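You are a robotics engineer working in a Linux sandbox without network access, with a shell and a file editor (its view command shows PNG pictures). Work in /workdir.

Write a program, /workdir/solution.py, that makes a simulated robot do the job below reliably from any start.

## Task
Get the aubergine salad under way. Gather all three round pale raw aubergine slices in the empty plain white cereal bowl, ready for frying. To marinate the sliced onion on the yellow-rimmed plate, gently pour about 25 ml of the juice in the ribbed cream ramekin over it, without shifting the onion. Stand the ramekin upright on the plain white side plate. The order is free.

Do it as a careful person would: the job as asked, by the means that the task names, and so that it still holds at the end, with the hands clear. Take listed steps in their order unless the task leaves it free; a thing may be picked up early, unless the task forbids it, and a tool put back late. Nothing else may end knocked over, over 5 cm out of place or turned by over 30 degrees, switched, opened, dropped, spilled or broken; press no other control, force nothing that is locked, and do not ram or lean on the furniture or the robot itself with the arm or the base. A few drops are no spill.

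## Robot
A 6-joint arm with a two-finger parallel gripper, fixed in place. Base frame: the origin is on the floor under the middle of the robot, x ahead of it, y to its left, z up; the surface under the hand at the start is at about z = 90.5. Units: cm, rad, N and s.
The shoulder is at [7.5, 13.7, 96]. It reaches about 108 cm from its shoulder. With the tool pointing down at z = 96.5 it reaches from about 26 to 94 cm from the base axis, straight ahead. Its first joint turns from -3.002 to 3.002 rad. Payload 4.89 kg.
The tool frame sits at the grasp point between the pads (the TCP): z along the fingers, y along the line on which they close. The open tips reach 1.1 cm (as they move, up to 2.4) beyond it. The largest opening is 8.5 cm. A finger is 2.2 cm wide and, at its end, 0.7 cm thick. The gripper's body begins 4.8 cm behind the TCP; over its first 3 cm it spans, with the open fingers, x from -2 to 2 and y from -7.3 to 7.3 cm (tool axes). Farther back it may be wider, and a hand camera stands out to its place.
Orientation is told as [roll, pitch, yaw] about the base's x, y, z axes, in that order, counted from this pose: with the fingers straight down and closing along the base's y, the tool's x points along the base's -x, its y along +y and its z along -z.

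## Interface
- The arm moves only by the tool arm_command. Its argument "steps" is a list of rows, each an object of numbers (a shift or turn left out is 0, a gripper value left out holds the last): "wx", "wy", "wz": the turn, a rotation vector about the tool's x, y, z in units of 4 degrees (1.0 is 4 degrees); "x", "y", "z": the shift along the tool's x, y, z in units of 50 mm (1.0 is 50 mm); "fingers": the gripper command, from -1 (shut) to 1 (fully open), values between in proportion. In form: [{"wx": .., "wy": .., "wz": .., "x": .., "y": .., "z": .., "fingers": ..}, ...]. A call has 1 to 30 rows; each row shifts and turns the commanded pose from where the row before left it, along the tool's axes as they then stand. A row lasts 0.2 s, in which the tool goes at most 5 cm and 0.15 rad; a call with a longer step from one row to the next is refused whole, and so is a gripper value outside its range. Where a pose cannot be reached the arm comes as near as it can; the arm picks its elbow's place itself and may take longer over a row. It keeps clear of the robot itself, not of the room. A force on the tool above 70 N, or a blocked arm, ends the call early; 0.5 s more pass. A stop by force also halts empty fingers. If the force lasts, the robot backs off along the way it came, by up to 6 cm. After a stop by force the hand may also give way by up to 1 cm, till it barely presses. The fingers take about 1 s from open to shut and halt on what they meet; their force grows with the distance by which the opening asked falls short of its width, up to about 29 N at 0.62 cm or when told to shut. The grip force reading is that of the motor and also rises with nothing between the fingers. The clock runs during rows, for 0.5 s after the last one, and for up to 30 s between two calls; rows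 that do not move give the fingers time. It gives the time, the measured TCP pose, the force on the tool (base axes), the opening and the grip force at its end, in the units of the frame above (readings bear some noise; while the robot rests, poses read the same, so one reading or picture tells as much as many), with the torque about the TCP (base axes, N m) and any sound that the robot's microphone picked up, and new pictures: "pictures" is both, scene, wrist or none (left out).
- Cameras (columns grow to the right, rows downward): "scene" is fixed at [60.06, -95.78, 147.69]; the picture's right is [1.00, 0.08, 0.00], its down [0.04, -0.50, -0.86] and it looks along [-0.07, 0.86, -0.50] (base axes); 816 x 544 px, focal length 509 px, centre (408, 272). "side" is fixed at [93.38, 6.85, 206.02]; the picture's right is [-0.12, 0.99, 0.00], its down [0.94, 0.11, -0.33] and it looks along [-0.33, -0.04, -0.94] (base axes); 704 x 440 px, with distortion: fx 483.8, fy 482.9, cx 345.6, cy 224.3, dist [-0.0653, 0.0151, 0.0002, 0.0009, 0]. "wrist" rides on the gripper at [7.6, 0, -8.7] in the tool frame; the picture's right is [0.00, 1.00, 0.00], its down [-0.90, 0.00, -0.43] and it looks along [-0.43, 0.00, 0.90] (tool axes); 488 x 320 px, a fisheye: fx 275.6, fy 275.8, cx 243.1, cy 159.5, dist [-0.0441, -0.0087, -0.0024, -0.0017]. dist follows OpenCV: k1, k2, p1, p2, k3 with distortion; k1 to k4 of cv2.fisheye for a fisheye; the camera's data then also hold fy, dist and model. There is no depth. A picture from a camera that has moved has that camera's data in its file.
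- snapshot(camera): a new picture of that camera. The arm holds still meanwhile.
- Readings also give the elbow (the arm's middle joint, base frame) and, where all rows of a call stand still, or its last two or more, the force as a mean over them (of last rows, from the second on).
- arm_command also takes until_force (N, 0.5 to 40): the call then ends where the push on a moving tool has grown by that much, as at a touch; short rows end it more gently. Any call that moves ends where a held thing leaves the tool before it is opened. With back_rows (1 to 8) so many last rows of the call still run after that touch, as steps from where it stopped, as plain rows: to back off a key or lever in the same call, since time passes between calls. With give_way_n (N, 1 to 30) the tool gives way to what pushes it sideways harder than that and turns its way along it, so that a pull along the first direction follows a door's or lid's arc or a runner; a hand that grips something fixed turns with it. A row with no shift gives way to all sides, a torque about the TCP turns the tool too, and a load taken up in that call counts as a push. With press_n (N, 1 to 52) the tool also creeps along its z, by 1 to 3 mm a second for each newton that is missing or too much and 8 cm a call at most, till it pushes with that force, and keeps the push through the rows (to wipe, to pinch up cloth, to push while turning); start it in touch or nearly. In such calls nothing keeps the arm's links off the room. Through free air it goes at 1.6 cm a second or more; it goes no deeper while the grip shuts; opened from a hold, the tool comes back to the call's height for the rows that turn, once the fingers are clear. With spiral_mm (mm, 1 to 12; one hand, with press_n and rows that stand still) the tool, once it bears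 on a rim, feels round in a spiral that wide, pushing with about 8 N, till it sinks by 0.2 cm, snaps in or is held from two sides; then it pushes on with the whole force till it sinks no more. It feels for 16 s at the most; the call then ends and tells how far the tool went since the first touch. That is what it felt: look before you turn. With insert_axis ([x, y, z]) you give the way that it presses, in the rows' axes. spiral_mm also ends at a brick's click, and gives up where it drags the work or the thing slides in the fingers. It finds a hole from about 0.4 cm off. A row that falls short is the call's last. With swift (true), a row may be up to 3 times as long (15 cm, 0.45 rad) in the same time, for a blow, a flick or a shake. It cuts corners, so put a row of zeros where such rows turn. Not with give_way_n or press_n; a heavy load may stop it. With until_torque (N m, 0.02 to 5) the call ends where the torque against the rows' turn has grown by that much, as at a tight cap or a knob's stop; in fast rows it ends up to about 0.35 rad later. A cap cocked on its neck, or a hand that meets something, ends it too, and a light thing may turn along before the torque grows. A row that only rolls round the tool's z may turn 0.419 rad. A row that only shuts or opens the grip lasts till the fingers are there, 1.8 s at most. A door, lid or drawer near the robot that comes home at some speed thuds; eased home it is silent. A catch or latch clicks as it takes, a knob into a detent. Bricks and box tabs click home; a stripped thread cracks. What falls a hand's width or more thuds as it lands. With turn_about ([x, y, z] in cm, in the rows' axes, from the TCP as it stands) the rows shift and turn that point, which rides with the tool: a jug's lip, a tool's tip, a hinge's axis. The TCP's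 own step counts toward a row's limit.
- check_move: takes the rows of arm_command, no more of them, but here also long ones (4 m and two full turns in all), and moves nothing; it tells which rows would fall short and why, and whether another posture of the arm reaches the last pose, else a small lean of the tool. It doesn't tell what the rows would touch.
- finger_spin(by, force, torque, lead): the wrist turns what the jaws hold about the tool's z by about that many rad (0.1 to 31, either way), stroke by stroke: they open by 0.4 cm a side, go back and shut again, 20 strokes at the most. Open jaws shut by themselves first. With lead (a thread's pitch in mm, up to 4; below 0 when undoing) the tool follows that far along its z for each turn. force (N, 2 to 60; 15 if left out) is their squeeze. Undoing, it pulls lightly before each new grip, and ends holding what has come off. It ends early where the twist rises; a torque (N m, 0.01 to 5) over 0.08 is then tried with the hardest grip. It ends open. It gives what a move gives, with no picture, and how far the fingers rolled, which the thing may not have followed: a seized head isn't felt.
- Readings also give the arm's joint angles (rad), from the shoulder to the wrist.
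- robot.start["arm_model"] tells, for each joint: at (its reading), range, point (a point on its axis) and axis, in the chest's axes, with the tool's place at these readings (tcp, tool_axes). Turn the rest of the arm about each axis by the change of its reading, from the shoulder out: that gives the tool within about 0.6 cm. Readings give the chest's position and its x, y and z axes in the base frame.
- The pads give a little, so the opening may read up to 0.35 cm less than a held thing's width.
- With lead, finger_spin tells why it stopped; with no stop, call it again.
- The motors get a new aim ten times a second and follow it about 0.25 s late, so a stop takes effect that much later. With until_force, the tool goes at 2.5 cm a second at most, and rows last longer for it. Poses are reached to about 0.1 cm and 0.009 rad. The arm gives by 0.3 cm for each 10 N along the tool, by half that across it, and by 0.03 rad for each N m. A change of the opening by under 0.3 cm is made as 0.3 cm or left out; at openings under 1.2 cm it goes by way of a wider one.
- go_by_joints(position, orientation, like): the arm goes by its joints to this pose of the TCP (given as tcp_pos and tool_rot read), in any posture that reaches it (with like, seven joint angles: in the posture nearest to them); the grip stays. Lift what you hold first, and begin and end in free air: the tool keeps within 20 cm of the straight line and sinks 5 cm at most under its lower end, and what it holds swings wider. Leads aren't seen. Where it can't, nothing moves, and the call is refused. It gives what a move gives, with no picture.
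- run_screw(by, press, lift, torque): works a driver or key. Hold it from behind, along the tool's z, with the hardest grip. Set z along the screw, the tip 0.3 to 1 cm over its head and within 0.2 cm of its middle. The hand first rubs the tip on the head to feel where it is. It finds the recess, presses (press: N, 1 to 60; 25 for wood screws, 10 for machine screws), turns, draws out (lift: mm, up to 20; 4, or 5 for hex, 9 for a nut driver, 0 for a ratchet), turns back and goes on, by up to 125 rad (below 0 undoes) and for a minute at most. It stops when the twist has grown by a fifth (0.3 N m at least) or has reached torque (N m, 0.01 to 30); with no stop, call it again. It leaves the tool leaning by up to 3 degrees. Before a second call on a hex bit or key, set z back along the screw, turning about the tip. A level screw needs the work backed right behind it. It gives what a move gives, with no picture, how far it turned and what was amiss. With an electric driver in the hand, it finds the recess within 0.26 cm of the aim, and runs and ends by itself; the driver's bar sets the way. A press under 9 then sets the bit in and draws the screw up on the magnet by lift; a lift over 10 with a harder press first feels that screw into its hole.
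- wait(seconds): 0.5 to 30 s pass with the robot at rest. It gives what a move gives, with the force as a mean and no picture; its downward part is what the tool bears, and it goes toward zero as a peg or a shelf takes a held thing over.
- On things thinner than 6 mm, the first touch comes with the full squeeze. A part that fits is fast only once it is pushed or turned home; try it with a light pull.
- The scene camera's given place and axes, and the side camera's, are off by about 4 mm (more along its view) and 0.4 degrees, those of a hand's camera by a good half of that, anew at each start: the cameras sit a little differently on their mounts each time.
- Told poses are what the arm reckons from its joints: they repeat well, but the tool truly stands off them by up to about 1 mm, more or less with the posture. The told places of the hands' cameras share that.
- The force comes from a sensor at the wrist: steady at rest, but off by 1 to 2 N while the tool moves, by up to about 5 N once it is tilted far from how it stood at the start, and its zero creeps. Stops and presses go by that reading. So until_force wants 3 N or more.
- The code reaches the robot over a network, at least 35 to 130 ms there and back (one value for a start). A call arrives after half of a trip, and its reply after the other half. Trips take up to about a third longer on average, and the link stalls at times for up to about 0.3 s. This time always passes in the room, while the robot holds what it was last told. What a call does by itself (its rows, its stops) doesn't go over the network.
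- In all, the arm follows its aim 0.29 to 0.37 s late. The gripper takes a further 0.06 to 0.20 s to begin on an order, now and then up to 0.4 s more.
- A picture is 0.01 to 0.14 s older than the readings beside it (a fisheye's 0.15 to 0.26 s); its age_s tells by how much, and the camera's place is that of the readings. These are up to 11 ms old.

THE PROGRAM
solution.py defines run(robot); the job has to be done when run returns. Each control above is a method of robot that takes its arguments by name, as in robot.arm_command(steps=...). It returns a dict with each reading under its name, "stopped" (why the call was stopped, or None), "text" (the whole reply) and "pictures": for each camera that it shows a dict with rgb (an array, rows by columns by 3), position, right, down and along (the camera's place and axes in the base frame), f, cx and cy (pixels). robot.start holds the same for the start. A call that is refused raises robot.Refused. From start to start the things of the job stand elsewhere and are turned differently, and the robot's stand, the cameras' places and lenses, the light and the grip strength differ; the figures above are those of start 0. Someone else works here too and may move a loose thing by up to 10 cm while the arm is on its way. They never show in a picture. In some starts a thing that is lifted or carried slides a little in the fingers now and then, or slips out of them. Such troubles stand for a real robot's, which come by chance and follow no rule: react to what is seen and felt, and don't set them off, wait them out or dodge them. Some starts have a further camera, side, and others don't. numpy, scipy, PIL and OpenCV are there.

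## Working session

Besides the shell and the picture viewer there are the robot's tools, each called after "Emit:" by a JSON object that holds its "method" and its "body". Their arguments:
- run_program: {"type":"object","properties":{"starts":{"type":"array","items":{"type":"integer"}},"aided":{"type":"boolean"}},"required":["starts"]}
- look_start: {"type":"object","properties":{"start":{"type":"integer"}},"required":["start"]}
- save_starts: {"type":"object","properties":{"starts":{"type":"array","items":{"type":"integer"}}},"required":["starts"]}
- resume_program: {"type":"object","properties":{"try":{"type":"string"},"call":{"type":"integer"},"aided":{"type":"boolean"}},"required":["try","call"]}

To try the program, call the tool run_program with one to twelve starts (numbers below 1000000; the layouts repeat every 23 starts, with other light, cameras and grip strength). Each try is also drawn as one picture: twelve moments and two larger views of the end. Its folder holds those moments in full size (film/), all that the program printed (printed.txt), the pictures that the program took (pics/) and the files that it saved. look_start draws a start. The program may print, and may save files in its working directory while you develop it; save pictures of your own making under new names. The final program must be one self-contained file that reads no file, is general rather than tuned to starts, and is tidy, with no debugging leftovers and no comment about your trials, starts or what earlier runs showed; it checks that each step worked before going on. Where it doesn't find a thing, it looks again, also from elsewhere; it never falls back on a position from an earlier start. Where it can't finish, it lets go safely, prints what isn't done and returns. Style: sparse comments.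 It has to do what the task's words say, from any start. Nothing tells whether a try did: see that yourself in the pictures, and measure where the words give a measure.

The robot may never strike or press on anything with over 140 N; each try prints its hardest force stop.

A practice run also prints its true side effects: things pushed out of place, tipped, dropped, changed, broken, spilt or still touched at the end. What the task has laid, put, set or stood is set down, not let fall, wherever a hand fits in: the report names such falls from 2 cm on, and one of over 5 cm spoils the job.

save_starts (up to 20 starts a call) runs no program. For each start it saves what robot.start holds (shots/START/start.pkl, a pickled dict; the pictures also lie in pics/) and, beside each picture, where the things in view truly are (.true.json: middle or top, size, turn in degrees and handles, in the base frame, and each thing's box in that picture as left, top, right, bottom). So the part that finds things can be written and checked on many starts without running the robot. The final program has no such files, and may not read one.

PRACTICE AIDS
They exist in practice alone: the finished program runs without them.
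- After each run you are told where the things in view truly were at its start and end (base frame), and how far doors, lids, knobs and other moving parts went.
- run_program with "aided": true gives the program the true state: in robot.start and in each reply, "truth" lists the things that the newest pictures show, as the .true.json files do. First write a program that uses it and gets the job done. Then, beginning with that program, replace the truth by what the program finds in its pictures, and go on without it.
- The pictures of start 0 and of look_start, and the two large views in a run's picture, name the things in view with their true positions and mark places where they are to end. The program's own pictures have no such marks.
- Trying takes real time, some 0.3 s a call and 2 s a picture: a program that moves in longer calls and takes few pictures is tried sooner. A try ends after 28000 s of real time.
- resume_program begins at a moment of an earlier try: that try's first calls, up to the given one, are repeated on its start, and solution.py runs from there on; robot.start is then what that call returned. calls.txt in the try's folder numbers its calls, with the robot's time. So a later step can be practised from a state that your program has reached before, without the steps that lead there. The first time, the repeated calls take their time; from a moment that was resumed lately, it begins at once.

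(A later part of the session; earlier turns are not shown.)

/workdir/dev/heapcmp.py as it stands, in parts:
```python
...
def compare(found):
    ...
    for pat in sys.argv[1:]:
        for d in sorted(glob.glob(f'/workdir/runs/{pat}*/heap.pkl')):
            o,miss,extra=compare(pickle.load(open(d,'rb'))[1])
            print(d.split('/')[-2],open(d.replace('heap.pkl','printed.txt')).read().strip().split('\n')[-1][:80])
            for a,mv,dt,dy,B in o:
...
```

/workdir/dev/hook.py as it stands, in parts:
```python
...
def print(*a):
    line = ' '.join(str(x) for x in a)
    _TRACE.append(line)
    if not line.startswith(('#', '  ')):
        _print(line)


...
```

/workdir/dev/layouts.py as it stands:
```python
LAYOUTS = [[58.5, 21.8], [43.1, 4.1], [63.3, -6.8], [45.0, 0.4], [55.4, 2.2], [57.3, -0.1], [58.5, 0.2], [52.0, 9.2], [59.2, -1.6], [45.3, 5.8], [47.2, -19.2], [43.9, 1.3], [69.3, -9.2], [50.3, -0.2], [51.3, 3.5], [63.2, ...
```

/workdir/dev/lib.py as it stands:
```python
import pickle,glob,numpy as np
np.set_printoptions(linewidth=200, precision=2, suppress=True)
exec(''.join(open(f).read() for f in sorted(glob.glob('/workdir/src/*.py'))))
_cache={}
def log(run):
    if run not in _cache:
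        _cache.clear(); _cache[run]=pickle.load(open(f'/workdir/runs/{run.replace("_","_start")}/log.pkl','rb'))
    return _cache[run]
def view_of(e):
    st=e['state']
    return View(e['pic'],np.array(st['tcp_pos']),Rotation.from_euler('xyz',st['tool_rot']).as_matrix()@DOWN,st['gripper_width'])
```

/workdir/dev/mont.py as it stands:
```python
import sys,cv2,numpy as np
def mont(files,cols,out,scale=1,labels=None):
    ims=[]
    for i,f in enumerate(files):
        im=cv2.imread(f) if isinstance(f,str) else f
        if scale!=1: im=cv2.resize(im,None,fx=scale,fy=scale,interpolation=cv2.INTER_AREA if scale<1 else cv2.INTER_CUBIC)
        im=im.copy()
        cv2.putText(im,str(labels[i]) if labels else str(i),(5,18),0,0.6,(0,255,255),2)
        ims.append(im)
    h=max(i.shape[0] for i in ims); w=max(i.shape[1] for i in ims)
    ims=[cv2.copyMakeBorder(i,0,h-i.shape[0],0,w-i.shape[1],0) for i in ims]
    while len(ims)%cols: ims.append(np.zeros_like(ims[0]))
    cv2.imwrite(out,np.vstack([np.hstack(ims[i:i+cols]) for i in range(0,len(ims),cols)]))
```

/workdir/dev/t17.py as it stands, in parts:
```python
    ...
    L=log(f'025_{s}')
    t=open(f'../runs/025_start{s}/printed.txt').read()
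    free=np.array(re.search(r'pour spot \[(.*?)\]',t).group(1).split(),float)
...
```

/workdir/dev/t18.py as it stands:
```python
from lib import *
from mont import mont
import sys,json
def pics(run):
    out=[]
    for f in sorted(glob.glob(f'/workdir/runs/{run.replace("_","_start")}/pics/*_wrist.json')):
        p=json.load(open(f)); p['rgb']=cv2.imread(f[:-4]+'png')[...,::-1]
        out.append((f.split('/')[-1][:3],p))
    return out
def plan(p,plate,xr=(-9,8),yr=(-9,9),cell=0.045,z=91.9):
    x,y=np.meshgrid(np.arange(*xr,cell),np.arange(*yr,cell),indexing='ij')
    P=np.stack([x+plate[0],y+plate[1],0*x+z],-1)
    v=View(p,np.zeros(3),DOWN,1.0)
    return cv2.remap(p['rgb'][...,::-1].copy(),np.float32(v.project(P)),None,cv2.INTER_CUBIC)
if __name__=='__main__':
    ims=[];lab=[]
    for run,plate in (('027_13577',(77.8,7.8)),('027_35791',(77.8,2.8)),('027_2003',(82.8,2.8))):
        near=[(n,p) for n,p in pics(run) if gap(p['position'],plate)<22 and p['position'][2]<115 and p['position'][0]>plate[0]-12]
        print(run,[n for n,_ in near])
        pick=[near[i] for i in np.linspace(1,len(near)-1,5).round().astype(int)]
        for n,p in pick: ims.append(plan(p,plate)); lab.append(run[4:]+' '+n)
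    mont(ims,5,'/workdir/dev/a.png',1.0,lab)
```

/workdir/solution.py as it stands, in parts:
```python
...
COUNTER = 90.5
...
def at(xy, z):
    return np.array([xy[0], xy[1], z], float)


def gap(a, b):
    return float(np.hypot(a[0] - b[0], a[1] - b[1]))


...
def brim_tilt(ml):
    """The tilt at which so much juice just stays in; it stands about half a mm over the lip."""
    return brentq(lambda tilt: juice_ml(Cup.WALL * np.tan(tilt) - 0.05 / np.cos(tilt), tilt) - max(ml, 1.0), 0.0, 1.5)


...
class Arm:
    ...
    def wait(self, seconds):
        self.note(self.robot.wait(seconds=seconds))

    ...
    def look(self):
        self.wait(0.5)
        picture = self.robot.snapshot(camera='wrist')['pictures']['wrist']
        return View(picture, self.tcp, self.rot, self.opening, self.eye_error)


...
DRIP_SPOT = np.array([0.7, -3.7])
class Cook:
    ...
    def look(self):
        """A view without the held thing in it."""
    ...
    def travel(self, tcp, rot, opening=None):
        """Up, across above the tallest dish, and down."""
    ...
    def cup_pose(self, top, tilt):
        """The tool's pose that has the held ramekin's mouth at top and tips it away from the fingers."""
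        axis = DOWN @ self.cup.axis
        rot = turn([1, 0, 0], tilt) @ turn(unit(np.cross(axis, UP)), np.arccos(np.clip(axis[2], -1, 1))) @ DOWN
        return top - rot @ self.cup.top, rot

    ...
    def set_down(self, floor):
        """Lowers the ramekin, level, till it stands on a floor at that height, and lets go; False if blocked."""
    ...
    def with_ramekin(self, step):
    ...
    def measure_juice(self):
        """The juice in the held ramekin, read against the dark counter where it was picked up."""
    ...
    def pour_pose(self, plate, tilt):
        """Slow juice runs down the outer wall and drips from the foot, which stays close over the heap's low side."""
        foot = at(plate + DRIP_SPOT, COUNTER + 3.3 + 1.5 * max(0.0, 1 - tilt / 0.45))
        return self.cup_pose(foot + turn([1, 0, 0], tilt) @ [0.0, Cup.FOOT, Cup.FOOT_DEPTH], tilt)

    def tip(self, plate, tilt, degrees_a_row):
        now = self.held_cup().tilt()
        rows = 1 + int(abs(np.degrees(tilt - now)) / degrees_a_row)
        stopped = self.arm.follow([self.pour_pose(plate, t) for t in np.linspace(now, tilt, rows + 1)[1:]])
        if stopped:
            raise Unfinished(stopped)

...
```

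Emit:
{"method": "run_program", "body": {"starts": [0,1,2,3,4,5,6,7,8,9,10,11], "aided": true}}

```text
start 0: the program ran to its end; ended at 31 s after 36 calls; force stops 0; side effects: none; picture: runs/030_start0/film.png
truly, at the start (base frame, cm): raw aubergine slice middle [46.2, 21.0, 90.8], turned 56.0 degrees; cereal bowl middle [52.8, 42.7, 93.9], turned -66.0 degrees; raw aubergine slice middle [64.9, 11.7, 90.8], turned -143.0 degrees; raw aubergine slice middle [46.7, 6.7, 90.8], turned -112.0 degrees; ramekin middle [58.5, 21.8, 92.8], turned 179.0 degrees; yellow-rimmed plate middle [82.8, 2.8, 91.8], turned -90.0 degrees; side plate middle [54.1, -40.0, 91.5], turned 138.0 degrees
truly, at the end (base frame, cm): raw aubergine slice middle [46.2, 21.0, 90.8], turned 56.0 degrees; cereal bowl middle [52.8, 42.7, 93.9], turned -66.0 degrees; raw aubergine slice middle [64.9, 11.7, 90.8], turned -143.0 degrees; raw aubergine slice middle [46.7, 6.7, 90.8], turned -112.0 degrees; ramekin middle [58.5, 21.8, 92.8], turned 179.0 degrees; yellow-rimmed plate middle [82.8, 2.8, 91.8], turned -90.0 degrees; side plate middle [54.1, -40.0, 91.5], turned 138.0 degrees; inner onion layer middle [77.5, 0.1, 92.0], turned -48.0 degrees; outer onion layer middle [78.1, 3.9, 92.0], turned 100.0 degrees; middle onion layer middle [77.7, 0.1, 91.9], turned -48.0 degrees; outer onion layer middle [78.0, 0.2, 91.9], turned -48.0 degrees; red onion piece middle [79.3, 5.5, 92.1], turned -123.0 degrees; outer onion layer middle [78.6, -2.0, 91.5], turned 126.0 degrees; onion heart middle [80.9, 2.5, 92.8], turned -64.0 degrees; inner onion layer middle [79.9, 6.8, 92.1], turned -47.0 degrees; middle onion layer middle [80.0, 6.8, 92.1], turned -47.0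 degrees
None []

start 1: the program ran to its end; ended at 119 s after 74 calls; force stops 0; side effects: none; picture: runs/030_start1/film.png
truly, at the start (base frame, cm): raw aubergine slice middle [54.2, 20.2, 90.8], turned -61.0 degrees; cereal bowl middle [62.0, 41.8, 93.9], turned -75.0 degrees; raw aubergine slice middle [43.9, 29.5, 90.8], turned 87.0 degrees; raw aubergine slice middle [39.6, 15.6, 90.8], turned 34.0 degrees; ramekin middle [43.1, 4.1, 92.8], turned 27.0 degrees; yellow-rimmed plate middle [77.8, 2.8, 91.8], turned -90.0 degrees; side plate middle [49.7, -24.1, 91.5], turned 100.0 degrees; onion sliver middle [72.0, 3.0, 91.7], turned 69.0 degrees; inner onion layer middle [72.5, 0.1, 92.0], turned -48.0 degrees; middle onion layer middle [72.7, 0.1, 91.9], turned -48.0 degrees; outer onion layer middle [72.0, 1.7, 91.5], turned -35.0 degrees; outer onion layer middle [73.1, 3.9, 92.0], turned 100.0 degrees; outer onion layer middle [73.0, 0.2, 91.9], turned -48.0 degrees; outer onion layer middle [73.6, -2.0, 91.5], turned 126.0 degrees; red onion piece middle [74.3, 5.5, 92.1], turned -123.0 degrees; onion heart middle [75.9, 2.5, 92.8], turned -64.0 degrees
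truly, at the end (base frame, cm): raw aubergine slice middle [54.2, 20.2, 90.8], turned -61.0 degrees; cereal bowl middle [62.0, 41.8, 93.9], turned -75.0 degrees; raw aubergine slice middle [43.9, 29.5, 90.8], turned 87.0 degrees; raw aubergine slice middle [39.6, 15.6, 90.8], turned 34.0 degrees; ramekin middle [43.1, 4.1, 92.8], turned 25.0 degrees; yellow-rimmed plate middle [77.8, 2.8, 91.8], turned -90.0 degrees; side plate middle [49.7, -24.1, 91.5], turned 100.0 degrees; onion sliver middle [72.0, 3.1, 91.8], turned 67.0 degrees; inner onion layer middle [72.5, 0.2, 92.0], turned -49.0 degrees; outer onion layer middle [72.0, 1.7, 91.6], turned -36.0 degrees; outer onion layer middle [73.2, 4.0, 92.0], turned 99.0 degrees; middle onion layer middle [72.7, 0.2, 91.9], turned -49.0 degrees; outer onion layer middle [72.9, 0.2, 91.9], turned -49.0 degrees; outer onion layer middle [73.6, -2.0, 91.5], turned 126.0 degrees; red onion piece middle [74.2, 5.5, 92.0], turned -124.0 degrees; onion heart middle [74.6, 6.7, 92.0], turned -48.0 degrees
(0.7, -3.7, 3.3, 0.08, 1) [np.float64(26.0)]

start 2: the program ran to its end; ended at 96 s after 71 calls; force stops 0; side effects: none; picture: runs/030_start2/film.png
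truly, at the start (base frame, cm): raw aubergine slice middle [47.7, 7.6, 90.8], turned 119.0 degrees; cereal bowl middle [48.1, 57.0, 93.9], turned 175.0 degrees; raw aubergine slice middle [55.8, 11.5, 90.8], turned -129.0 degrees; raw aubergine slice middle [44.9, 32.0, 90.8], turned -30.0 degrees; ramekin middle [63.3, -6.8, 92.8], turned -105.0 degrees; yellow-rimmed plate middle [82.8, 2.8, 91.8], turned -90.0 degrees; side plate middle [53.8, -28.6, 91.5], turned 113.0 degrees; inner onion layer middle [77.5, 0.1, 92.0], turned -48.0 degrees; outer onion layer middle [78.1, 3.9, 92.0], turned 100.0 degrees; outer onion layer middle [77.0, 1.7, 91.5], turned -35.0 degrees; middle onion layer middle [77.7, 0.1, 91.9], turned -48.0 degrees; outer onion layer middle [78.0, 0.2, 91.9], turned -48.0 degrees; outer onion layer middle [78.6, -2.0, 91.5], turned 126.0 degrees; red onion piece middle [79.3, 5.5, 92.1], turned -123.0 degrees; inner onion layer middle [79.9, 6.8, 92.1], turned -47.0 degrees; outer onion layer middle [80.4, -0.7, 92.1], turned 41.0 degrees
truly, at the end (base frame, cm): raw aubergine slice middle [47.7, 7.6, 90.8], turned 119.0 degrees; cereal bowl middle [48.1, 57.0, 93.9], turned 175.0 degrees; raw aubergine slice middle [55.8, 11.5, 90.8], turned -129.0 degrees; raw aubergine slice middle [44.9, 32.0, 90.8], turned -30.0 degrees; ramekin middle [63.2, -6.9, 92.8], turned -105.0 degrees; yellow-rimmed plate middle [82.8, 2.8, 91.8], turned -90.0 degrees; side plate middle [53.8, -28.6, 91.5], turned 113.0 degrees; inner onion layer middle [77.5, 0.1, 92.0], turned -49.0 degrees; outer onion layer middle [77.0, 1.7, 91.6], turned -35.0 degrees; outer onion layer middle [78.1, 4.0, 92.0], turned 100.0 degrees; middle onion layer middle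 [77.7, 0.2, 91.9], turned -49.0 degrees; outer onion layer middle [78.0, 0.2, 91.9], turned -49.0 degrees; red onion piece middle [79.2, 5.5, 92.0], turned -124.0 degrees; inner onion layer middle [79.8, 6.8, 92.1], turned -48.0 degrees; middle onion layer middle [80.0, 6.9, 92.1], turned -48.0 degrees; outer onion layer middle [80.4, -0.7, 92.1], turned 43.0 degrees
(0.7, -3.7, 3.3, 0.25, 1) [np.float64(18.7)]

start 3: the program ran to its end; ended at 97 s after 70 calls; force stops 0; side effects: none; picture: runs/030_start3/film.png
truly, at the start (base frame, cm): raw aubergine slice middle [39.6, 28.0, 90.8], turned 49.0 degrees; cereal bowl middle [57.9, 41.4, 93.9], turned -72.0 degrees; raw aubergine slice middle [58.1, 4.4, 90.8], turned 160.0 degrees; raw aubergine slice middle [42.8, 16.9, 90.8], turned 163.0 degrees; ramekin middle [45.0, 0.4, 92.8], turned 151.0 degrees; yellow-rimmed plate middle [77.8, 2.8, 91.8], turned -90.0 degrees; side plate middle [49.2, -35.6, 91.5], turned 8.0 degrees
truly, at the end (base frame, cm): raw aubergine slice middle [39.6, 28.0, 90.8], turned 49.0 degrees; cereal bowl middle [57.9, 41.4, 93.9], turned -72.0 degrees; raw aubergine slice middle [58.1, 4.4, 90.8], turned 160.0 degrees; raw aubergine slice middle [42.8, 16.9, 90.8], turned 163.0 degrees; ramekin middle [45.0, 0.5, 92.8], turned 154.0 degrees; yellow-rimmed plate middle [77.8, 2.8, 91.8], turned -90.0 degrees; side plate middle [49.2, -35.6, 91.5], turned 8.0 degrees; inner onion layer middle [72.5, 0.1, 92.0], turned -48.0 degrees; outer onion layer middle [73.1, 3.9, 92.0], turned 100.0 degrees; middle onion layer middle [72.7, 0.1, 91.9], turned -48.0 degrees; outer onion layer middle [73.0, 0.2, 91.9], turned -48.0 degrees; red onion piece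 middle [74.3, 5.5, 92.1], turned -124.0 degrees; inner onion layer middle [74.8, 6.8, 92.1], turned -48.0 degrees; middle onion layer middle [75.0, 6.8, 92.1], turned -48.0 degrees; outer onion layer middle [75.4, -0.7, 92.1], turned 42.0 degrees; inner onion layer middle [76.3, 2.5, 92.9], turned -65.0 degrees
(0.7, -3.7, 3.3, 0.6, 1) [np.float64(25.5)]

start 4: the program ran to its end; ended at 98 s after 71 calls; force stops 0; side effects: none; picture: runs/030_start4/film.png
truly, at the start (base frame, cm): raw aubergine slice middle [60.6, 12.9, 90.8], turned -79.0 degrees; cereal bowl middle [58.7, 35.8, 93.9], turned 4.0 degrees; raw aubergine slice middle [44.4, 6.0, 90.8], turned 2.0 degrees; raw aubergine slice middle [62.5, 21.8, 90.8], turned 124.0 degrees; ramekin middle [55.4, 2.2, 92.8], turned -38.0 degrees; yellow-rimmed plate middle [82.8, 2.8, 91.8], turned -90.0 degrees; side plate middle [49.8, -33.0, 91.5], turned -94.0 degrees; teaspoon middle [80.0, -26.5, 91.2], turned 3.0 degrees; tongs middle [83.7, -32.6, 92.0], turned -2.0 degrees
truly, at the end (base frame, cm): raw aubergine slice middle [60.6, 12.9, 90.8], turned -79.0 degrees; cereal bowl middle [58.7, 35.8, 93.9], turned 4.0 degrees; raw aubergine slice middle [44.4, 6.0, 90.8], turned 2.0 degrees; raw aubergine slice middle [62.5, 21.8, 90.8], turned 124.0 degrees; ramekin middle [55.5, 2.1, 92.8], turned -36.0 degrees; yellow-rimmed plate middle [82.8, 2.8, 91.8], turned -90.0 degrees; side plate middle [49.8, -33.0, 91.5], turned -94.0 degrees; onion sliver middle [77.0, 3.0, 91.8], turned 69.0 degrees; middle onion layer middle [76.8, 1.6, 91.6], turned -35.0 degrees; inner onion layer middle [77.5, 0.1, 92.0], turned -48.0 degrees; outer onion layer middle [77.0,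 1.7, 91.6], turned -35.0 degrees; outer onion layer middle [78.1, 4.0, 92.0], turned 100.0 degrees; middle onion layer middle [77.7, 0.2, 91.9], turned -48.0 degrees; outer onion layer middle [77.9, 5.1, 91.4], turned 145.0 degrees; outer onion layer middle [78.0, 0.2, 91.9], turned -48.0 degrees; red onion piece middle [79.2, 5.5, 92.0], turned -124.0 degrees
(0.7, -3.7, 3.3, 1.2, 1) [np.float64(25.0)]

start 5: the program ran to its end; ended at 122 s after 75 calls; force stops 0; side effects: none; picture: runs/030_start5/film.png
truly, at the start (base frame, cm): raw aubergine slice middle [62.9, 24.1, 90.8], turned -105.0 degrees; cereal bowl middle [55.7, 46.8, 93.9], turned -86.0 degrees; raw aubergine slice middle [51.5, 28.6, 90.8], turned 65.0 degrees; raw aubergine slice middle [51.3, 13.1, 90.8], turned -41.0 degrees; ramekin middle [57.3, -0.1, 92.8], turned 116.0 degrees; yellow-rimmed plate middle [82.8, 2.8, 91.8], turned -90.0 degrees; side plate middle [52.8, -36.8, 91.5], turned -74.0 degrees
truly, at the end (base frame, cm): raw aubergine slice middle [62.9, 24.1, 90.8], turned -105.0 degrees; cereal bowl middle [55.7, 46.8, 93.9], turned -86.0 degrees; raw aubergine slice middle [51.5, 28.6, 90.8], turned 65.0 degrees; raw aubergine slice middle [51.3, 13.1, 90.8], turned -41.0 degrees; ramekin middle [57.3, -0.1, 92.8], turned 113.0 degrees; yellow-rimmed plate middle [82.8, 2.8, 91.8], turned -90.0 degrees; side plate middle [52.8, -36.8, 91.5], turned -74.0 degrees; outer onion layer middle [77.0, 1.7, 91.6], turned -36.0 degrees; outer onion layer middle [78.2, 4.0, 92.0], turned 101.0 degrees; outer onion layer middle [77.9, 0.2, 91.9], turned -49.0 degrees; red onion piece middle [79.2, 5.5, 92.0], turned -124.0 degrees; inner onion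 layer middle [79.8, 6.8, 92.1], turned -48.0 degrees; middle onion layer middle [80.0, 6.8, 92.1], turned -48.0 degrees; outer onion layer middle [80.4, -0.7, 92.1], turned 42.0 degrees; inner onion layer middle [81.3, 2.4, 92.9], turned -65.0 degrees; outer onion layer middle [80.2, 6.9, 92.1], turned -48.0 degrees
(0.7, -6.0, 3.3, 0.08, 1) [np.float64(24.6)]

start 6: the program ran to its end; ended at 94 s after 71 calls; force stops 0; side effects: none; picture: runs/030_start6/film.png
truly, at the start (base frame, cm): raw aubergine slice middle [60.1, 22.4, 90.8], turned 72.0 degrees; cereal bowl middle [52.6, 43.8, 93.9], turned 160.0 degrees; raw aubergine slice middle [67.4, 23.3, 90.8], turned -2.0 degrees; raw aubergine slice middle [45.5, 23.0, 90.8], turned -70.0 degrees; ramekin middle [58.5, 0.2, 92.8], turned 2.0 degrees; yellow-rimmed plate middle [82.8, -2.2, 91.8], turned -90.0 degrees; side plate middle [55.7, -20.6, 91.5], turned -88.0 degrees; outer onion layer middle [78.1, -1.1, 92.0], turned 100.0 degrees; outer onion layer middle [77.0, -3.3, 91.5], turned -35.0 degrees; middle onion layer middle [77.7, -4.9, 91.9], turned -48.0 degrees; outer onion layer middle [78.0, -4.8, 91.9], turned -48.0 degrees; red onion piece middle [79.3, 0.5, 92.1], turned -123.0 degrees; inner onion layer middle [79.9, 1.7, 92.1], turned -48.0 degrees; middle onion layer middle [80.0, 1.8, 92.1], turned -47.0 degrees; outer onion layer middle [80.2, 1.9, 92.2], turned -47.0 degrees; inner onion layer middle [81.2, -2.5, 92.8], turned -64.0 degrees
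truly, at the end (base frame, cm): raw aubergine slice middle [60.1, 22.4, 90.8], turned 72.0 degrees; cereal bowl middle [52.6, 43.8, 93.9], turned 160.0 degrees; raw aubergine slice middle [67.4, 23.3, 90.8], turned -2.0 degrees; raw aubergine slice middle [45.5, 23.0, 90.8], turned -70.0 degrees; ramekin middle [58.5, 0.0, 92.8], turned 0.0 degrees; yellow-rimmed plate middle [82.8, -2.2, 91.8], turned -90.0 degrees; side plate middle [55.7, -20.6, 91.5], turned -88.0 degrees; outer onion layer middle [78.1, -1.1, 92.0], turned 100.0 degrees; middle onion layer middle [77.7, -4.9, 91.9], turned -48.0 degrees; outer onion layer middle [78.0, -4.8, 91.9], turned -48.0 degrees; red onion piece middle [79.2, 0.5, 92.0], turned -124.0 degrees; inner onion layer middle [79.8, 1.8, 92.1], turned -48.0 degrees; middle onion layer middle [80.0, 1.8, 92.1], turned -48.0 degrees; outer onion layer middle [80.4, -5.7, 92.1], turned 42.0 degrees; inner onion layer middle [81.3, -2.5, 92.9], turned -65.0 degrees; outer onion layer middle [80.2, 1.9, 92.2], turned -48.0 degrees
(0.7, -6.0, 3.3, 0.6, 1) [np.float64(23.6)]

start 7: the program ran to its end; ended at 148 s after 79 calls; force stops 0; side effects: none; picture: runs/030_start7/film.png
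truly, at the start (base frame, cm): raw aubergine slice middle [60.6, 24.3, 90.8], turned -64.0 degrees; cereal bowl middle [58.3, 46.6, 93.9], turned 172.0 degrees; raw aubergine slice middle [45.0, 25.1, 90.8], turned -100.0 degrees; raw aubergine slice middle [48.3, 33.5, 90.8], turned -95.0 degrees; ramekin middle [52.0, 9.2, 92.8], turned -151.0 degrees; yellow-rimmed plate middle [77.8, 7.8, 91.8], turned -90.0 degrees; side plate middle [51.5, -35.3, 91.5], turned 165.0 degrees
truly, at the end (base frame, cm): raw aubergine slice middle [60.6, 24.3, 90.8], turned -64.0 degrees; cereal bowl middle [58.3, 46.6, 93.9], turned 172.0 degrees; raw aubergine slice middle [45.0, 25.1, 90.8], turned -100.0 degrees; raw aubergine slice middle [48.3, 33.5, 90.8], turned -95.0 degrees; ramekin middle [52.0, 9.0, 92.8], turned -155.0 degrees; yellow-rimmed plate middle [77.8, 7.8, 91.8], turned -90.0 degrees; side plate middle [51.5, -35.3, 91.5], turned 165.0 degrees; onion sliver middle [72.0, 8.0, 91.8], turned 63.0 degrees; outer onion layer middle [72.0, 6.7, 91.6], turned -37.0 degrees; outer onion layer middle [73.2, 9.0, 92.0], turned 100.0 degrees; middle onion layer middle [72.7, 5.3, 91.9], turned -49.0 degrees; outer onion layer middle [72.9, 5.3, 91.9], turned -49.0 degrees; outer onion layer middle [73.6, 2.9, 91.5], turned 126.0 degrees; red onion piece middle [74.2, 10.5, 91.8], turned -124.0 degrees; onion heart middle [74.5, 11.8, 91.9], turned -50.0 degrees; onion heart middle [75.9, 7.5, 92.9], turned -65.0 degrees
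(0.7, -3.7, 3.3, 0.04, 1) [np.float64(24.8)]

start 8: the program ran to its end; ended at 101 s after 72 calls; force stops 0; side effects: none; picture: runs/030_start8/film.png
truly, at the start (base frame, cm): raw aubergine slice middle [49.2, 35.3, 90.8], turned 42.0 degrees; cereal bowl middle [65.9, 43.9, 93.9], turned 47.0 degrees; raw aubergine slice middle [46.1, 0.0, 90.8], turned 142.0 degrees; raw aubergine slice middle [48.3, 11.2, 90.8], turned 17.0 degrees; ramekin middle [59.2, -1.6, 92.8], turned -122.0 degrees; yellow-rimmed plate middle [82.8, 2.8, 91.8], turned -90.0 degrees; side plate middle [56.9, -38.0, 91.5], turned 167.0 degrees
truly, at the end (base frame, cm): raw aubergine slice middle [49.2, 35.3, 90.8], turned 42.0 degrees; cereal bowl middle [65.9, 43.9, 93.9], turned 47.0 degrees; raw aubergine slice middle [46.1, 0.0, 90.8], turned 142.0 degrees; raw aubergine slice middle [48.3, 11.2, 90.8], turned 17.0 degrees; ramekin middle [59.3, -1.6, 92.8], turned -120.0 degrees; yellow-rimmed plate middle [82.8, 2.8, 91.8], turned -90.0 degrees; side plate middle [56.9, -38.0, 91.5], turned 167.0 degrees; outer onion layer middle [78.1, 4.0, 92.0], turned 100.0 degrees; outer onion layer middle [78.0, 0.2, 91.9], turned -48.0 degrees; red onion piece middle [79.3, 5.5, 92.1], turned -124.0 degrees; outer onion layer middle [78.6, -2.1, 91.5], turned 126.0 degrees; inner onion layer middle [79.8, 6.8, 92.1], turned -48.0 degrees; middle onion layer middle [80.0, 6.8, 92.1], turned -48.0 degrees; outer onion layer middle [80.4, -0.7, 92.1], turned 42.0 degrees; inner onion layer middle [81.3, 2.5, 92.9], turned -65.0 degrees; outer onion layer middle [80.2, 6.9, 92.2], turned -48.0 degrees
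(0.7, -3.7, 3.3, 0.25, 1) [np.float64(24.3)]

start 9: the program ran to its end; ended at 99 s after 71 calls; force stops 0; side effects: none; picture: runs/030_start9/film.png
truly, at the start (base frame, cm): raw aubergine slice middle [40.9, 29.3, 90.8], turned 76.0 degrees; cereal bowl middle [45.2, 45.4, 93.9], turned -8.0 degrees; raw aubergine slice middle [57.3, 18.7, 90.8], turned 101.0 degrees; raw aubergine slice middle [59.7, 39.8, 90.8], turned -63.0 degrees; ramekin middle [45.3, 5.8, 92.8], turned 48.0 degrees; yellow-rimmed plate middle [77.8, 7.8, 91.8], turned -90.0 degrees; side plate middle [50.5, -27.4, 91.5], turned 84.0 degrees
truly, at the end (base frame, cm): raw aubergine slice middle [40.9, 29.3, 90.8], turned 76.0 degrees; cereal bowl middle [45.2, 45.4, 93.9], turned -8.0 degrees; raw aubergine slice middle [57.3, 18.7, 90.8], turned 101.0 degrees; raw aubergine slice middle [59.7, 39.8, 90.8], turned -63.0 degrees; ramekin middle [45.5, 5.8, 92.8], turned 50.0 degrees; yellow-rimmed plate middle [77.8, 7.8, 91.8], turned -90.0 degrees; side plate middle [50.5, -27.4, 91.5], turned 84.0 degrees; outer onion layer middle [73.1, 9.0, 92.0], turned 100.0 degrees; middle onion layer middle [72.7, 5.1, 91.9], turned -48.0 degrees; outer onion layer middle [73.0, 5.2, 91.9], turned -48.0 degrees; outer onion layer middle [73.6, 2.9, 91.5], turned 126.0 degrees; red onion piece middle [74.2, 10.5, 92.0], turned -123.0 degrees; onion heart middle [75.9, 7.5, 92.9], turned -65.0 degrees; inner onion layer middle [74.8, 11.8, 92.1], turned -48.0 degrees; outer onion layer middle [74.8, 6.3, 91.8], turned -163.0 degrees; inner onion layer middle [76.3, 7.5, 92.9], turned -65.0 degrees
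(0.7, -3.7, 3.3, 0.6, 1) [np.float64(23.8)]

start 10: the program ran to its end; ended at 129 s after 76 calls; force stops 0; side effects: onion heart tipped; picture: runs/030_start10/film.png
truly, at the start (base frame, cm): raw aubergine slice middle [54.6, 16.8, 90.8], turned 175.0 degrees; cereal bowl middle [47.1, 44.0, 93.9], turned 132.0 degrees; raw aubergine slice middle [50.2, 8.8, 90.8], turned -133.0 degrees; raw aubergine slice middle [43.8, 18.1, 90.8], turned 121.0 degrees; ramekin middle [47.2, -19.2, 92.8], turned -80.0 degrees; yellow-rimmed plate middle [77.8, -2.2, 91.8], turned -90.0 degrees; side plate middle [50.2, -38.4, 91.5], turned 167.0 degrees; outer onion layer middle [73.1, -1.1, 92.0], turned 100.0 degrees; outer onion layer middle [72.0, -3.3, 91.5], turned -35.0 degrees; outer onion layer middle [73.0, -4.8, 91.9], turned -48.0 degrees; red onion piece middle [74.3, 0.5, 92.1], turned -123.0 degrees; onion heart middle [74.6, 1.7, 92.0], turned -48.0 degrees; inner onion layer middle [74.9, 1.8, 92.1], turned -47.0 degrees; middle onion layer middle [75.0, 1.8, 92.1], turned -47.0 degrees; outer onion layer middle [75.2, 1.9, 92.2], turned -47.0 degrees; inner onion layer middle [76.2, -2.5, 92.8], turned -64.0 degrees
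truly, at the end (base frame, cm): raw aubergine slice middle [54.6, 16.8, 90.8], turned 175.0 degrees; cereal bowl middle [47.1, 44.0, 93.9], turned 132.0 degrees; raw aubergine slice middle [50.2, 8.8, 90.8], turned -133.0 degrees; raw aubergine slice middle [43.8, 18.1, 90.8], turned 121.0 degrees; ramekin middle [47.3, -19.2, 92.8], turned -79.0 degrees; yellow-rimmed plate middle [77.8, -2.2, 91.8], turned -90.0 degrees; side plate middle [50.2, -38.4, 91.5], turned 167.0 degrees; onion sliver middle [72.0, -2.0, 91.8], turned 68.0 degrees; outer onion layer middle [72.0, -3.3, 91.6], turned -35.0 degrees; outer onion layer middle [73.3, -1.0, 92.0], turned 101.0 degrees; outer onion layer middle [73.0, -4.8, 91.9], turned -48.0 degrees; red onion piece middle [74.2, 0.5, 91.9], turned -123.0 degrees; inner onion layer middle [74.8, 1.8, 92.0], turned -49.0 degrees; outer onion layer middle [75.4, -5.6, 92.0], turned 43.0 degrees; middle onion layer middle [75.0, 1.9, 92.0], turned -49.0 degrees; outer onion layer middle [75.2, 1.9, 91.9], turned -49.0 degrees
(-1.0, -0.2, 3.6, 0.08, 1) [np.float64(25.4)]

start 11: the program ran to its end; ended at 97 s after 72 calls; force stops 0; side effects: none; picture: runs/030_start11/film.png
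truly, at the start (base frame, cm): raw aubergine slice middle [60.6, 9.7, 90.8], turned -133.0 degrees; cereal bowl middle [56.4, 40.2, 93.9], turned -92.0 degrees; raw aubergine slice middle [61.4, 22.6, 90.8], turned 11.0 degrees; raw aubergine slice middle [46.3, 25.0, 90.8], turned -85.0 degrees; ramekin middle [43.9, 1.3, 92.8], turned 64.0 degrees; yellow-rimmed plate middle [77.8, 2.8, 91.8], turned -90.0 degrees; side plate middle [46.9, -24.2, 91.5], turned 129.0 degrees
truly, at the end (base frame, cm): raw aubergine slice middle [60.6, 9.7, 90.8], turned -133.0 degrees; cereal bowl middle [56.4, 40.2, 93.9], turned -92.0 degrees; raw aubergine slice middle [61.4, 22.6, 90.8], turned 11.0 degrees; raw aubergine slice middle [46.3, 25.0, 90.8], turned -85.0 degrees; ramekin middle [43.9, 1.2, 92.8], turned 74.0 degrees; yellow-rimmed plate middle [77.8, 2.8, 91.8], turned -90.0 degrees; side plate middle [46.9, -24.2, 91.5], turned 129.0 degrees; onion heart middle [72.2, 0.1, 92.0], turned -48.0 degrees; inner onion layer middle [72.5, 0.1, 92.0], turned -48.0 degrees; outer onion layer middle [73.1, 3.9, 92.0], turned 100.0 degrees; middle onion layer middle [72.7, 0.1, 91.9], turned -48.0 degrees; outer onion layer middle [73.0, 0.2, 91.9], turned -48.0 degrees; outer onion layer middle [73.6, -2.1, 91.5], turned 125.0 degrees; red onion piece middle [74.2, 5.6, 91.8], turned -125.0 degrees; inner onion layer middle [74.6, 6.9, 92.0], turned -52.0 degrees; middle onion layer middle [74.8, 7.0, 92.0], turned -52.0 degrees
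(-1.0, -0.2, 3.6, 0.4, 1) [np.float64(21.6)]
```

```bash
cd /workdir/dev && python3 - <<'EOF'
import pickle,numpy as np
a=pickle.load(open('heap0.pkl','rb')); b=pickle.load(open('../runs/030_start0/heap.pkl','rb'))
base=list(a[1])
for t in b[1]:
    if not any(t['name']==u['name'] and np.linalg.norm(np.subtract(t['centre'],u['centre']))<0.2 for u in base): base.append(t)
pickle.dump((a[0],base),open('heap0.pkl','wb')); print(len(base))
EOF
python3 heapcmp.py | tail -8
cat > heaptab.py <<'EOF'
from heapcmp import *
import re
cols=[8,36,58,61,63,65,64,39,35,31,68,57,54,46]+[n for n,t in enumerate(base) if n>=80 and ('sliver' in t['name'] or 'chilli' in t['name'])]
print(' '*46,' '.join(f'{c:3d}' for c in cols),' worst other')
rows=[]
for pat in sys.argv[1:]:
  for d in glob.glob(f'/workdir/runs/{pat}*/heap.pkl'):
    o,miss,extra=compare(pickle.load(open(d,'rb'))[1]); o={k[0]:k for k in o}
    name=re.sub(r'np.float64|[ ()]','',open(d.replace('heap.pkl','printed.txt')).read().strip().split('\n')[-1])
    rest=[k for k in o.values() if k[0] not in cols and not (base[k[0]]['name'][:5] in ('inner','middl','onion') and 'sliver' not in base[k[0]]['name'] and any(c in o and o[c][2]==k[2] for c in cols))]
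    w=max(rest,key=lambda k:abs(k[2])); y=max(o.values(),key=lambda k:abs(k[3])); m=max(o.values(),key=lambda k:k[1])
    rows.append(f"{name[:40]:40s} {d.split('/')[-2].split('start')[1]:>5s} "+' '.join(f"{o[c][2]:3d}" if c in o else '  .' for c in cols)+f"  {w[0]}:{w[2]} yaw {y[0]}:{y[3]:.0f} mv {m[0]}:{m[1]:.1f}")
print('\n'.join(sorted(rows)))
EOF
python3 heaptab.py 030 029
```

```text
104
86 outer onion [-4.8, -2.6, 91.9] s[3.8, 2.0, 0.4] y-48.0 t12 [91.3, 92.4]
88 outer onion [-5.8, -1.1, 91.5] s[3.8, 1.9, 0.4] y-35.0 t12 [91.0, 92.1]
89 outer onion [-4.7, 1.1, 92.0] s[3.3, 1.6, 0.4] y100.0 t7 [91.6, 92.4]
91 onion sliver[-5.8, 0.2, 91.7] s[2.9, 0.7, 0.3] y69.0 t28 [91.1, 92.4]
95 green chilli[2.7, -1.6, 91.8] s[1.3, 0.8, 0.4] y-70.0 t42 [91.2, 92.4]
96 onion sliver[3.0, -1.5, 91.8] s[3.8, 1.6, 0.4] y8.0 t31 [90.8, 92.8]
101 outer onion [-1.5, -0.9, 91.8] s[3.4, 2.0, 0.4] y112.0 t25 [91.1, 92.6]
102 onion sliver[-1.2, -3.3, 91.7] s[2.7, 0.7, 0.4] y-31.0 t1 [91.5, 92.0]
                                                 8  36  58  61  63  65  64  39  35  31  68  57  54  46  82  91  95  96 102  worst other
-1.0,-0.2,3.6,0.08,1[25.4]                  10 -14  -3  13  -3   3   8  -1   .   .  -6  -1   0   1  -2  -1  -7  -7  -2   .  22:33 yaw 72:-142 mv 98:3.5
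-1.0,-0.2,3.6,0.4,1[21.6]                   11 -15  -3  -3  -3   3   9  -1 -11   .  -5  -1   0   2   0  -1  -9  -4  -1   .  42:24 yaw 9:17 mv 12:0.6
0.7,-3.7,3.3,0.04,1[24.8]                    7 -14   9  12   9   5   6  -4  -8   .  -1  -1   0   2  -2  -2  -7  -9  -3   .  19:-9 yaw 36:8 mv 37:1.0
0.7,-3.7,3.3,0.08,1[26.0]                    1  -8  -2  -2  -2   3   8  -1   .   .   0  -1   .   1  -1  -1  -7  -6  -2   .  19:-9 yaw 19:-4 mv 36:0.4
0.7,-3.7,3.3,0.25,1[18.7]                    2  -6  -1  -1  -1   2   9  -1   .   .  -2  -1   0   1   0  -1   0  -4  -2   .  19:-9 yaw 19:-3 mv 37:0.3
0.7,-3.7,3.3,0.25,1[24.3]                    8  -5  -1  13   1   1   9  -1   .   .   0  -1   0   1   0   0   0  -4  -2   .  72:12 yaw 72:-145 mv 72:3.1
0.7,-3.7,3.3,0.6,1[23.8]                     9  -9  -1  13   1   1  12  -1   .   .   0  -1   0   1   0   0   0  -3  -1   .  72:12 yaw 72:-145 mv 72:3.1
0.7,-3.7,3.3,0.6,1[25.5]                     3  -3   0   0   0   0  10  -1   .   .   0  -1   .   0   0   0   0  -2  -1   .  19:-5 yaw 19:-2 mv 40:0.2
0.7,-3.7,3.3,1.2,1[25.0]                     4  -6  -2  12  -1   2   9  -1   .   .  -4  -1   0   1   0  -1   0  -3  -2   .  72:11 yaw 72:-144 mv 72:3.1
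0.7,-6.0,3.3,0.08,1[24.6]                    5  -7  -1  13  -1   2   9  -1  -4   .   0  -1   0   1   0  -1  -7  -4  -2   0  72:12 yaw 72:-144 mv 72:3.1
0.7,-6.0,3.3,0.6,1[23.6]                     6  -8   0   0   0   0   9  -1  -2   .   0  -1   .   0   0   0   0  -1  -1   0  19:-5 yaw 19:-2 mv 40:0.2
79                                       35791 -11   9  12  30  22 -13  -6 -16   .  -4  -2   0   1  -1   .   .   .   .   .  19:-9 yaw 64:-18 mv 62:5.4
None[]                                       0   0   0   0   0   0   0   0   .   0   0   0   0   0   0   0   0   0   0   0  0:0 yaw 2:1 mv 2:0.1
```

```bash
cd /workdir/dev && cat > t20.py <<'EOF'
from t18 import *
import re
ims=[];lab=[]
for run in sys.argv[2:]:
    d=f'/workdir/runs/{run.replace("_","_start")}'
    plate=pickle.load(open(d+'/heap.pkl','rb'))[0]
    im=plan(log(run)[-1]['pic'],plate,(-8,8),(-11.5,7),0.04,91.5).astype(np.float32)
    im=np.clip(im/np.percentile(im,90,axis=(0,1))*225,0,255).astype(np.uint8)
    for k in range(-10,7,2): cv2.putText(im,str(k),(int((k+11.5)/0.04)-8,im.shape[0]-6),0,0.4,(255,0,0),1)
    ims.append(im); lab.append(re.sub(r'np.float64|[ ()]','',open(d+'/printed.txt').read().strip().split('\n')[-1]))
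mont(ims,int(sys.argv[1]),'/workdir/dev/a.png',1.0,lab)
EOF
python3 t20.py 4 030_0 030_1 030_8 030_3 030_9 030_4 030_6 030_11
```

```text
(no output)
```

View /workdir/dev/a.png

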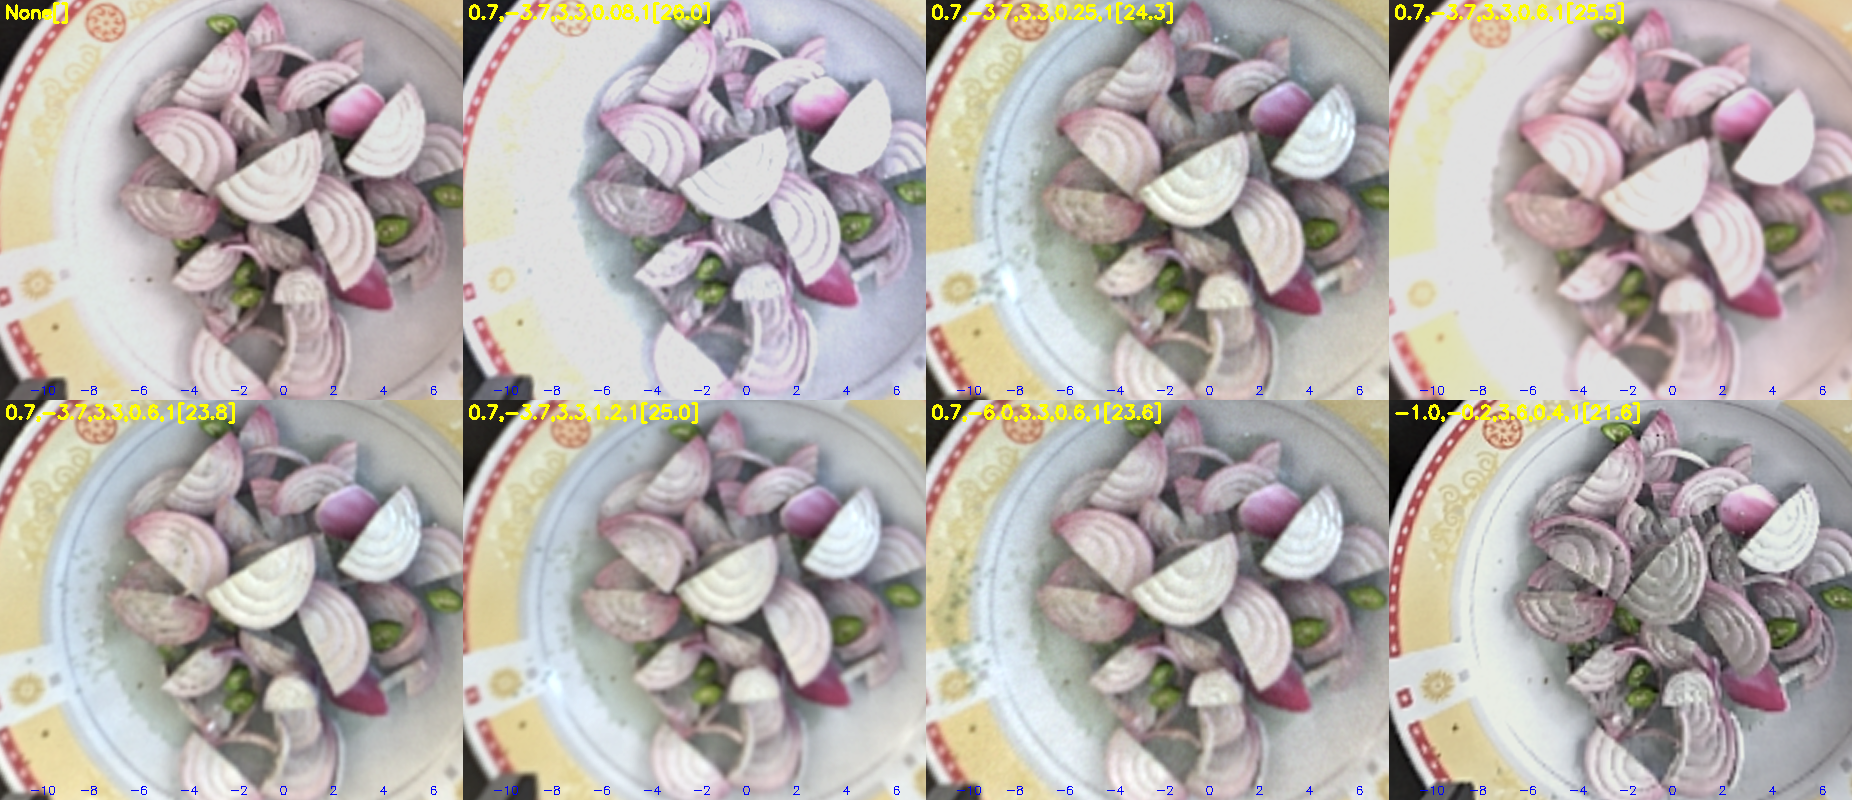

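```bash
cd /workdir && cat > dev/x11.py <<'EOF'


def _run(robot):
    cook = Cook(robot)
    arm = cook.arm
    things = []
    for t in robot.start['truth']:
        kind = {'ramekin': 'ramekin', 'yellow-rimmed plate': 'onion plate', 'cereal bowl': 'bowl', 'side plate': 'side plate'}.get(t['name'])
        if kind:
            cook.dishes[kind] = np.array(t['centre'][:2])
        things.append((np.array(t['centre'][:2]), t['size'][0] / 2))
    layout = int(np.argmin([gap(cook.dishes['ramekin'], xy) for xy in LAYOUTS]))
    pace = {0: 0.3, 3: 0.3, 8: 0.6, 9: 0.6, 2: 1.2, 15: 0.45}[layout]
    p = cook.dishes['onion plate']
    things.append((p + [0, 20], 8))
    cand = [np.array([x, y], float) for x in np.arange(p[0] - 27, p[0] - 15) for y in np.arange(p[1] - 22, 35)]
    free = max(cand, key=lambda c: min(gap(c, xy) - r for xy, r in things))
    plate = free - DRIP_SPOT + [0, 1.5]
    print('pour spot', free, round(min(gap(free, xy) - r for xy, r in things), 1))

    def job():
        left = cook.measure_juice()
        begin, end = brim_tilt(left), brim_tilt(left - 24)
        cook.travel(*cook.pour_pose(plate, 0.0))
        cook.tip(plate, begin - 0.11, 2.0)
        cook.tip(plate, begin - 0.05, 0.4)
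        cook.tip(plate, end, pace)
        for cam in ('scene', 'wrist'):
            robot.snapshot(camera=cam)
        arm.wait(0.5)
        cook.tip(plate, 0.0, 2.5)
        cook.travel(*cook.cup_pose(at(free + [0, -10], 110), 0.0))
        cook.look()
        print(pace, round(left - cook.measure_juice(), 1))
        cook.set_down(COUNTER)
    cook.with_ramekin(job)
EOF
cat src/*.py dev/hook.py dev/layouts.py dev/x11.py > solution.py
```

```text
(no output)
```

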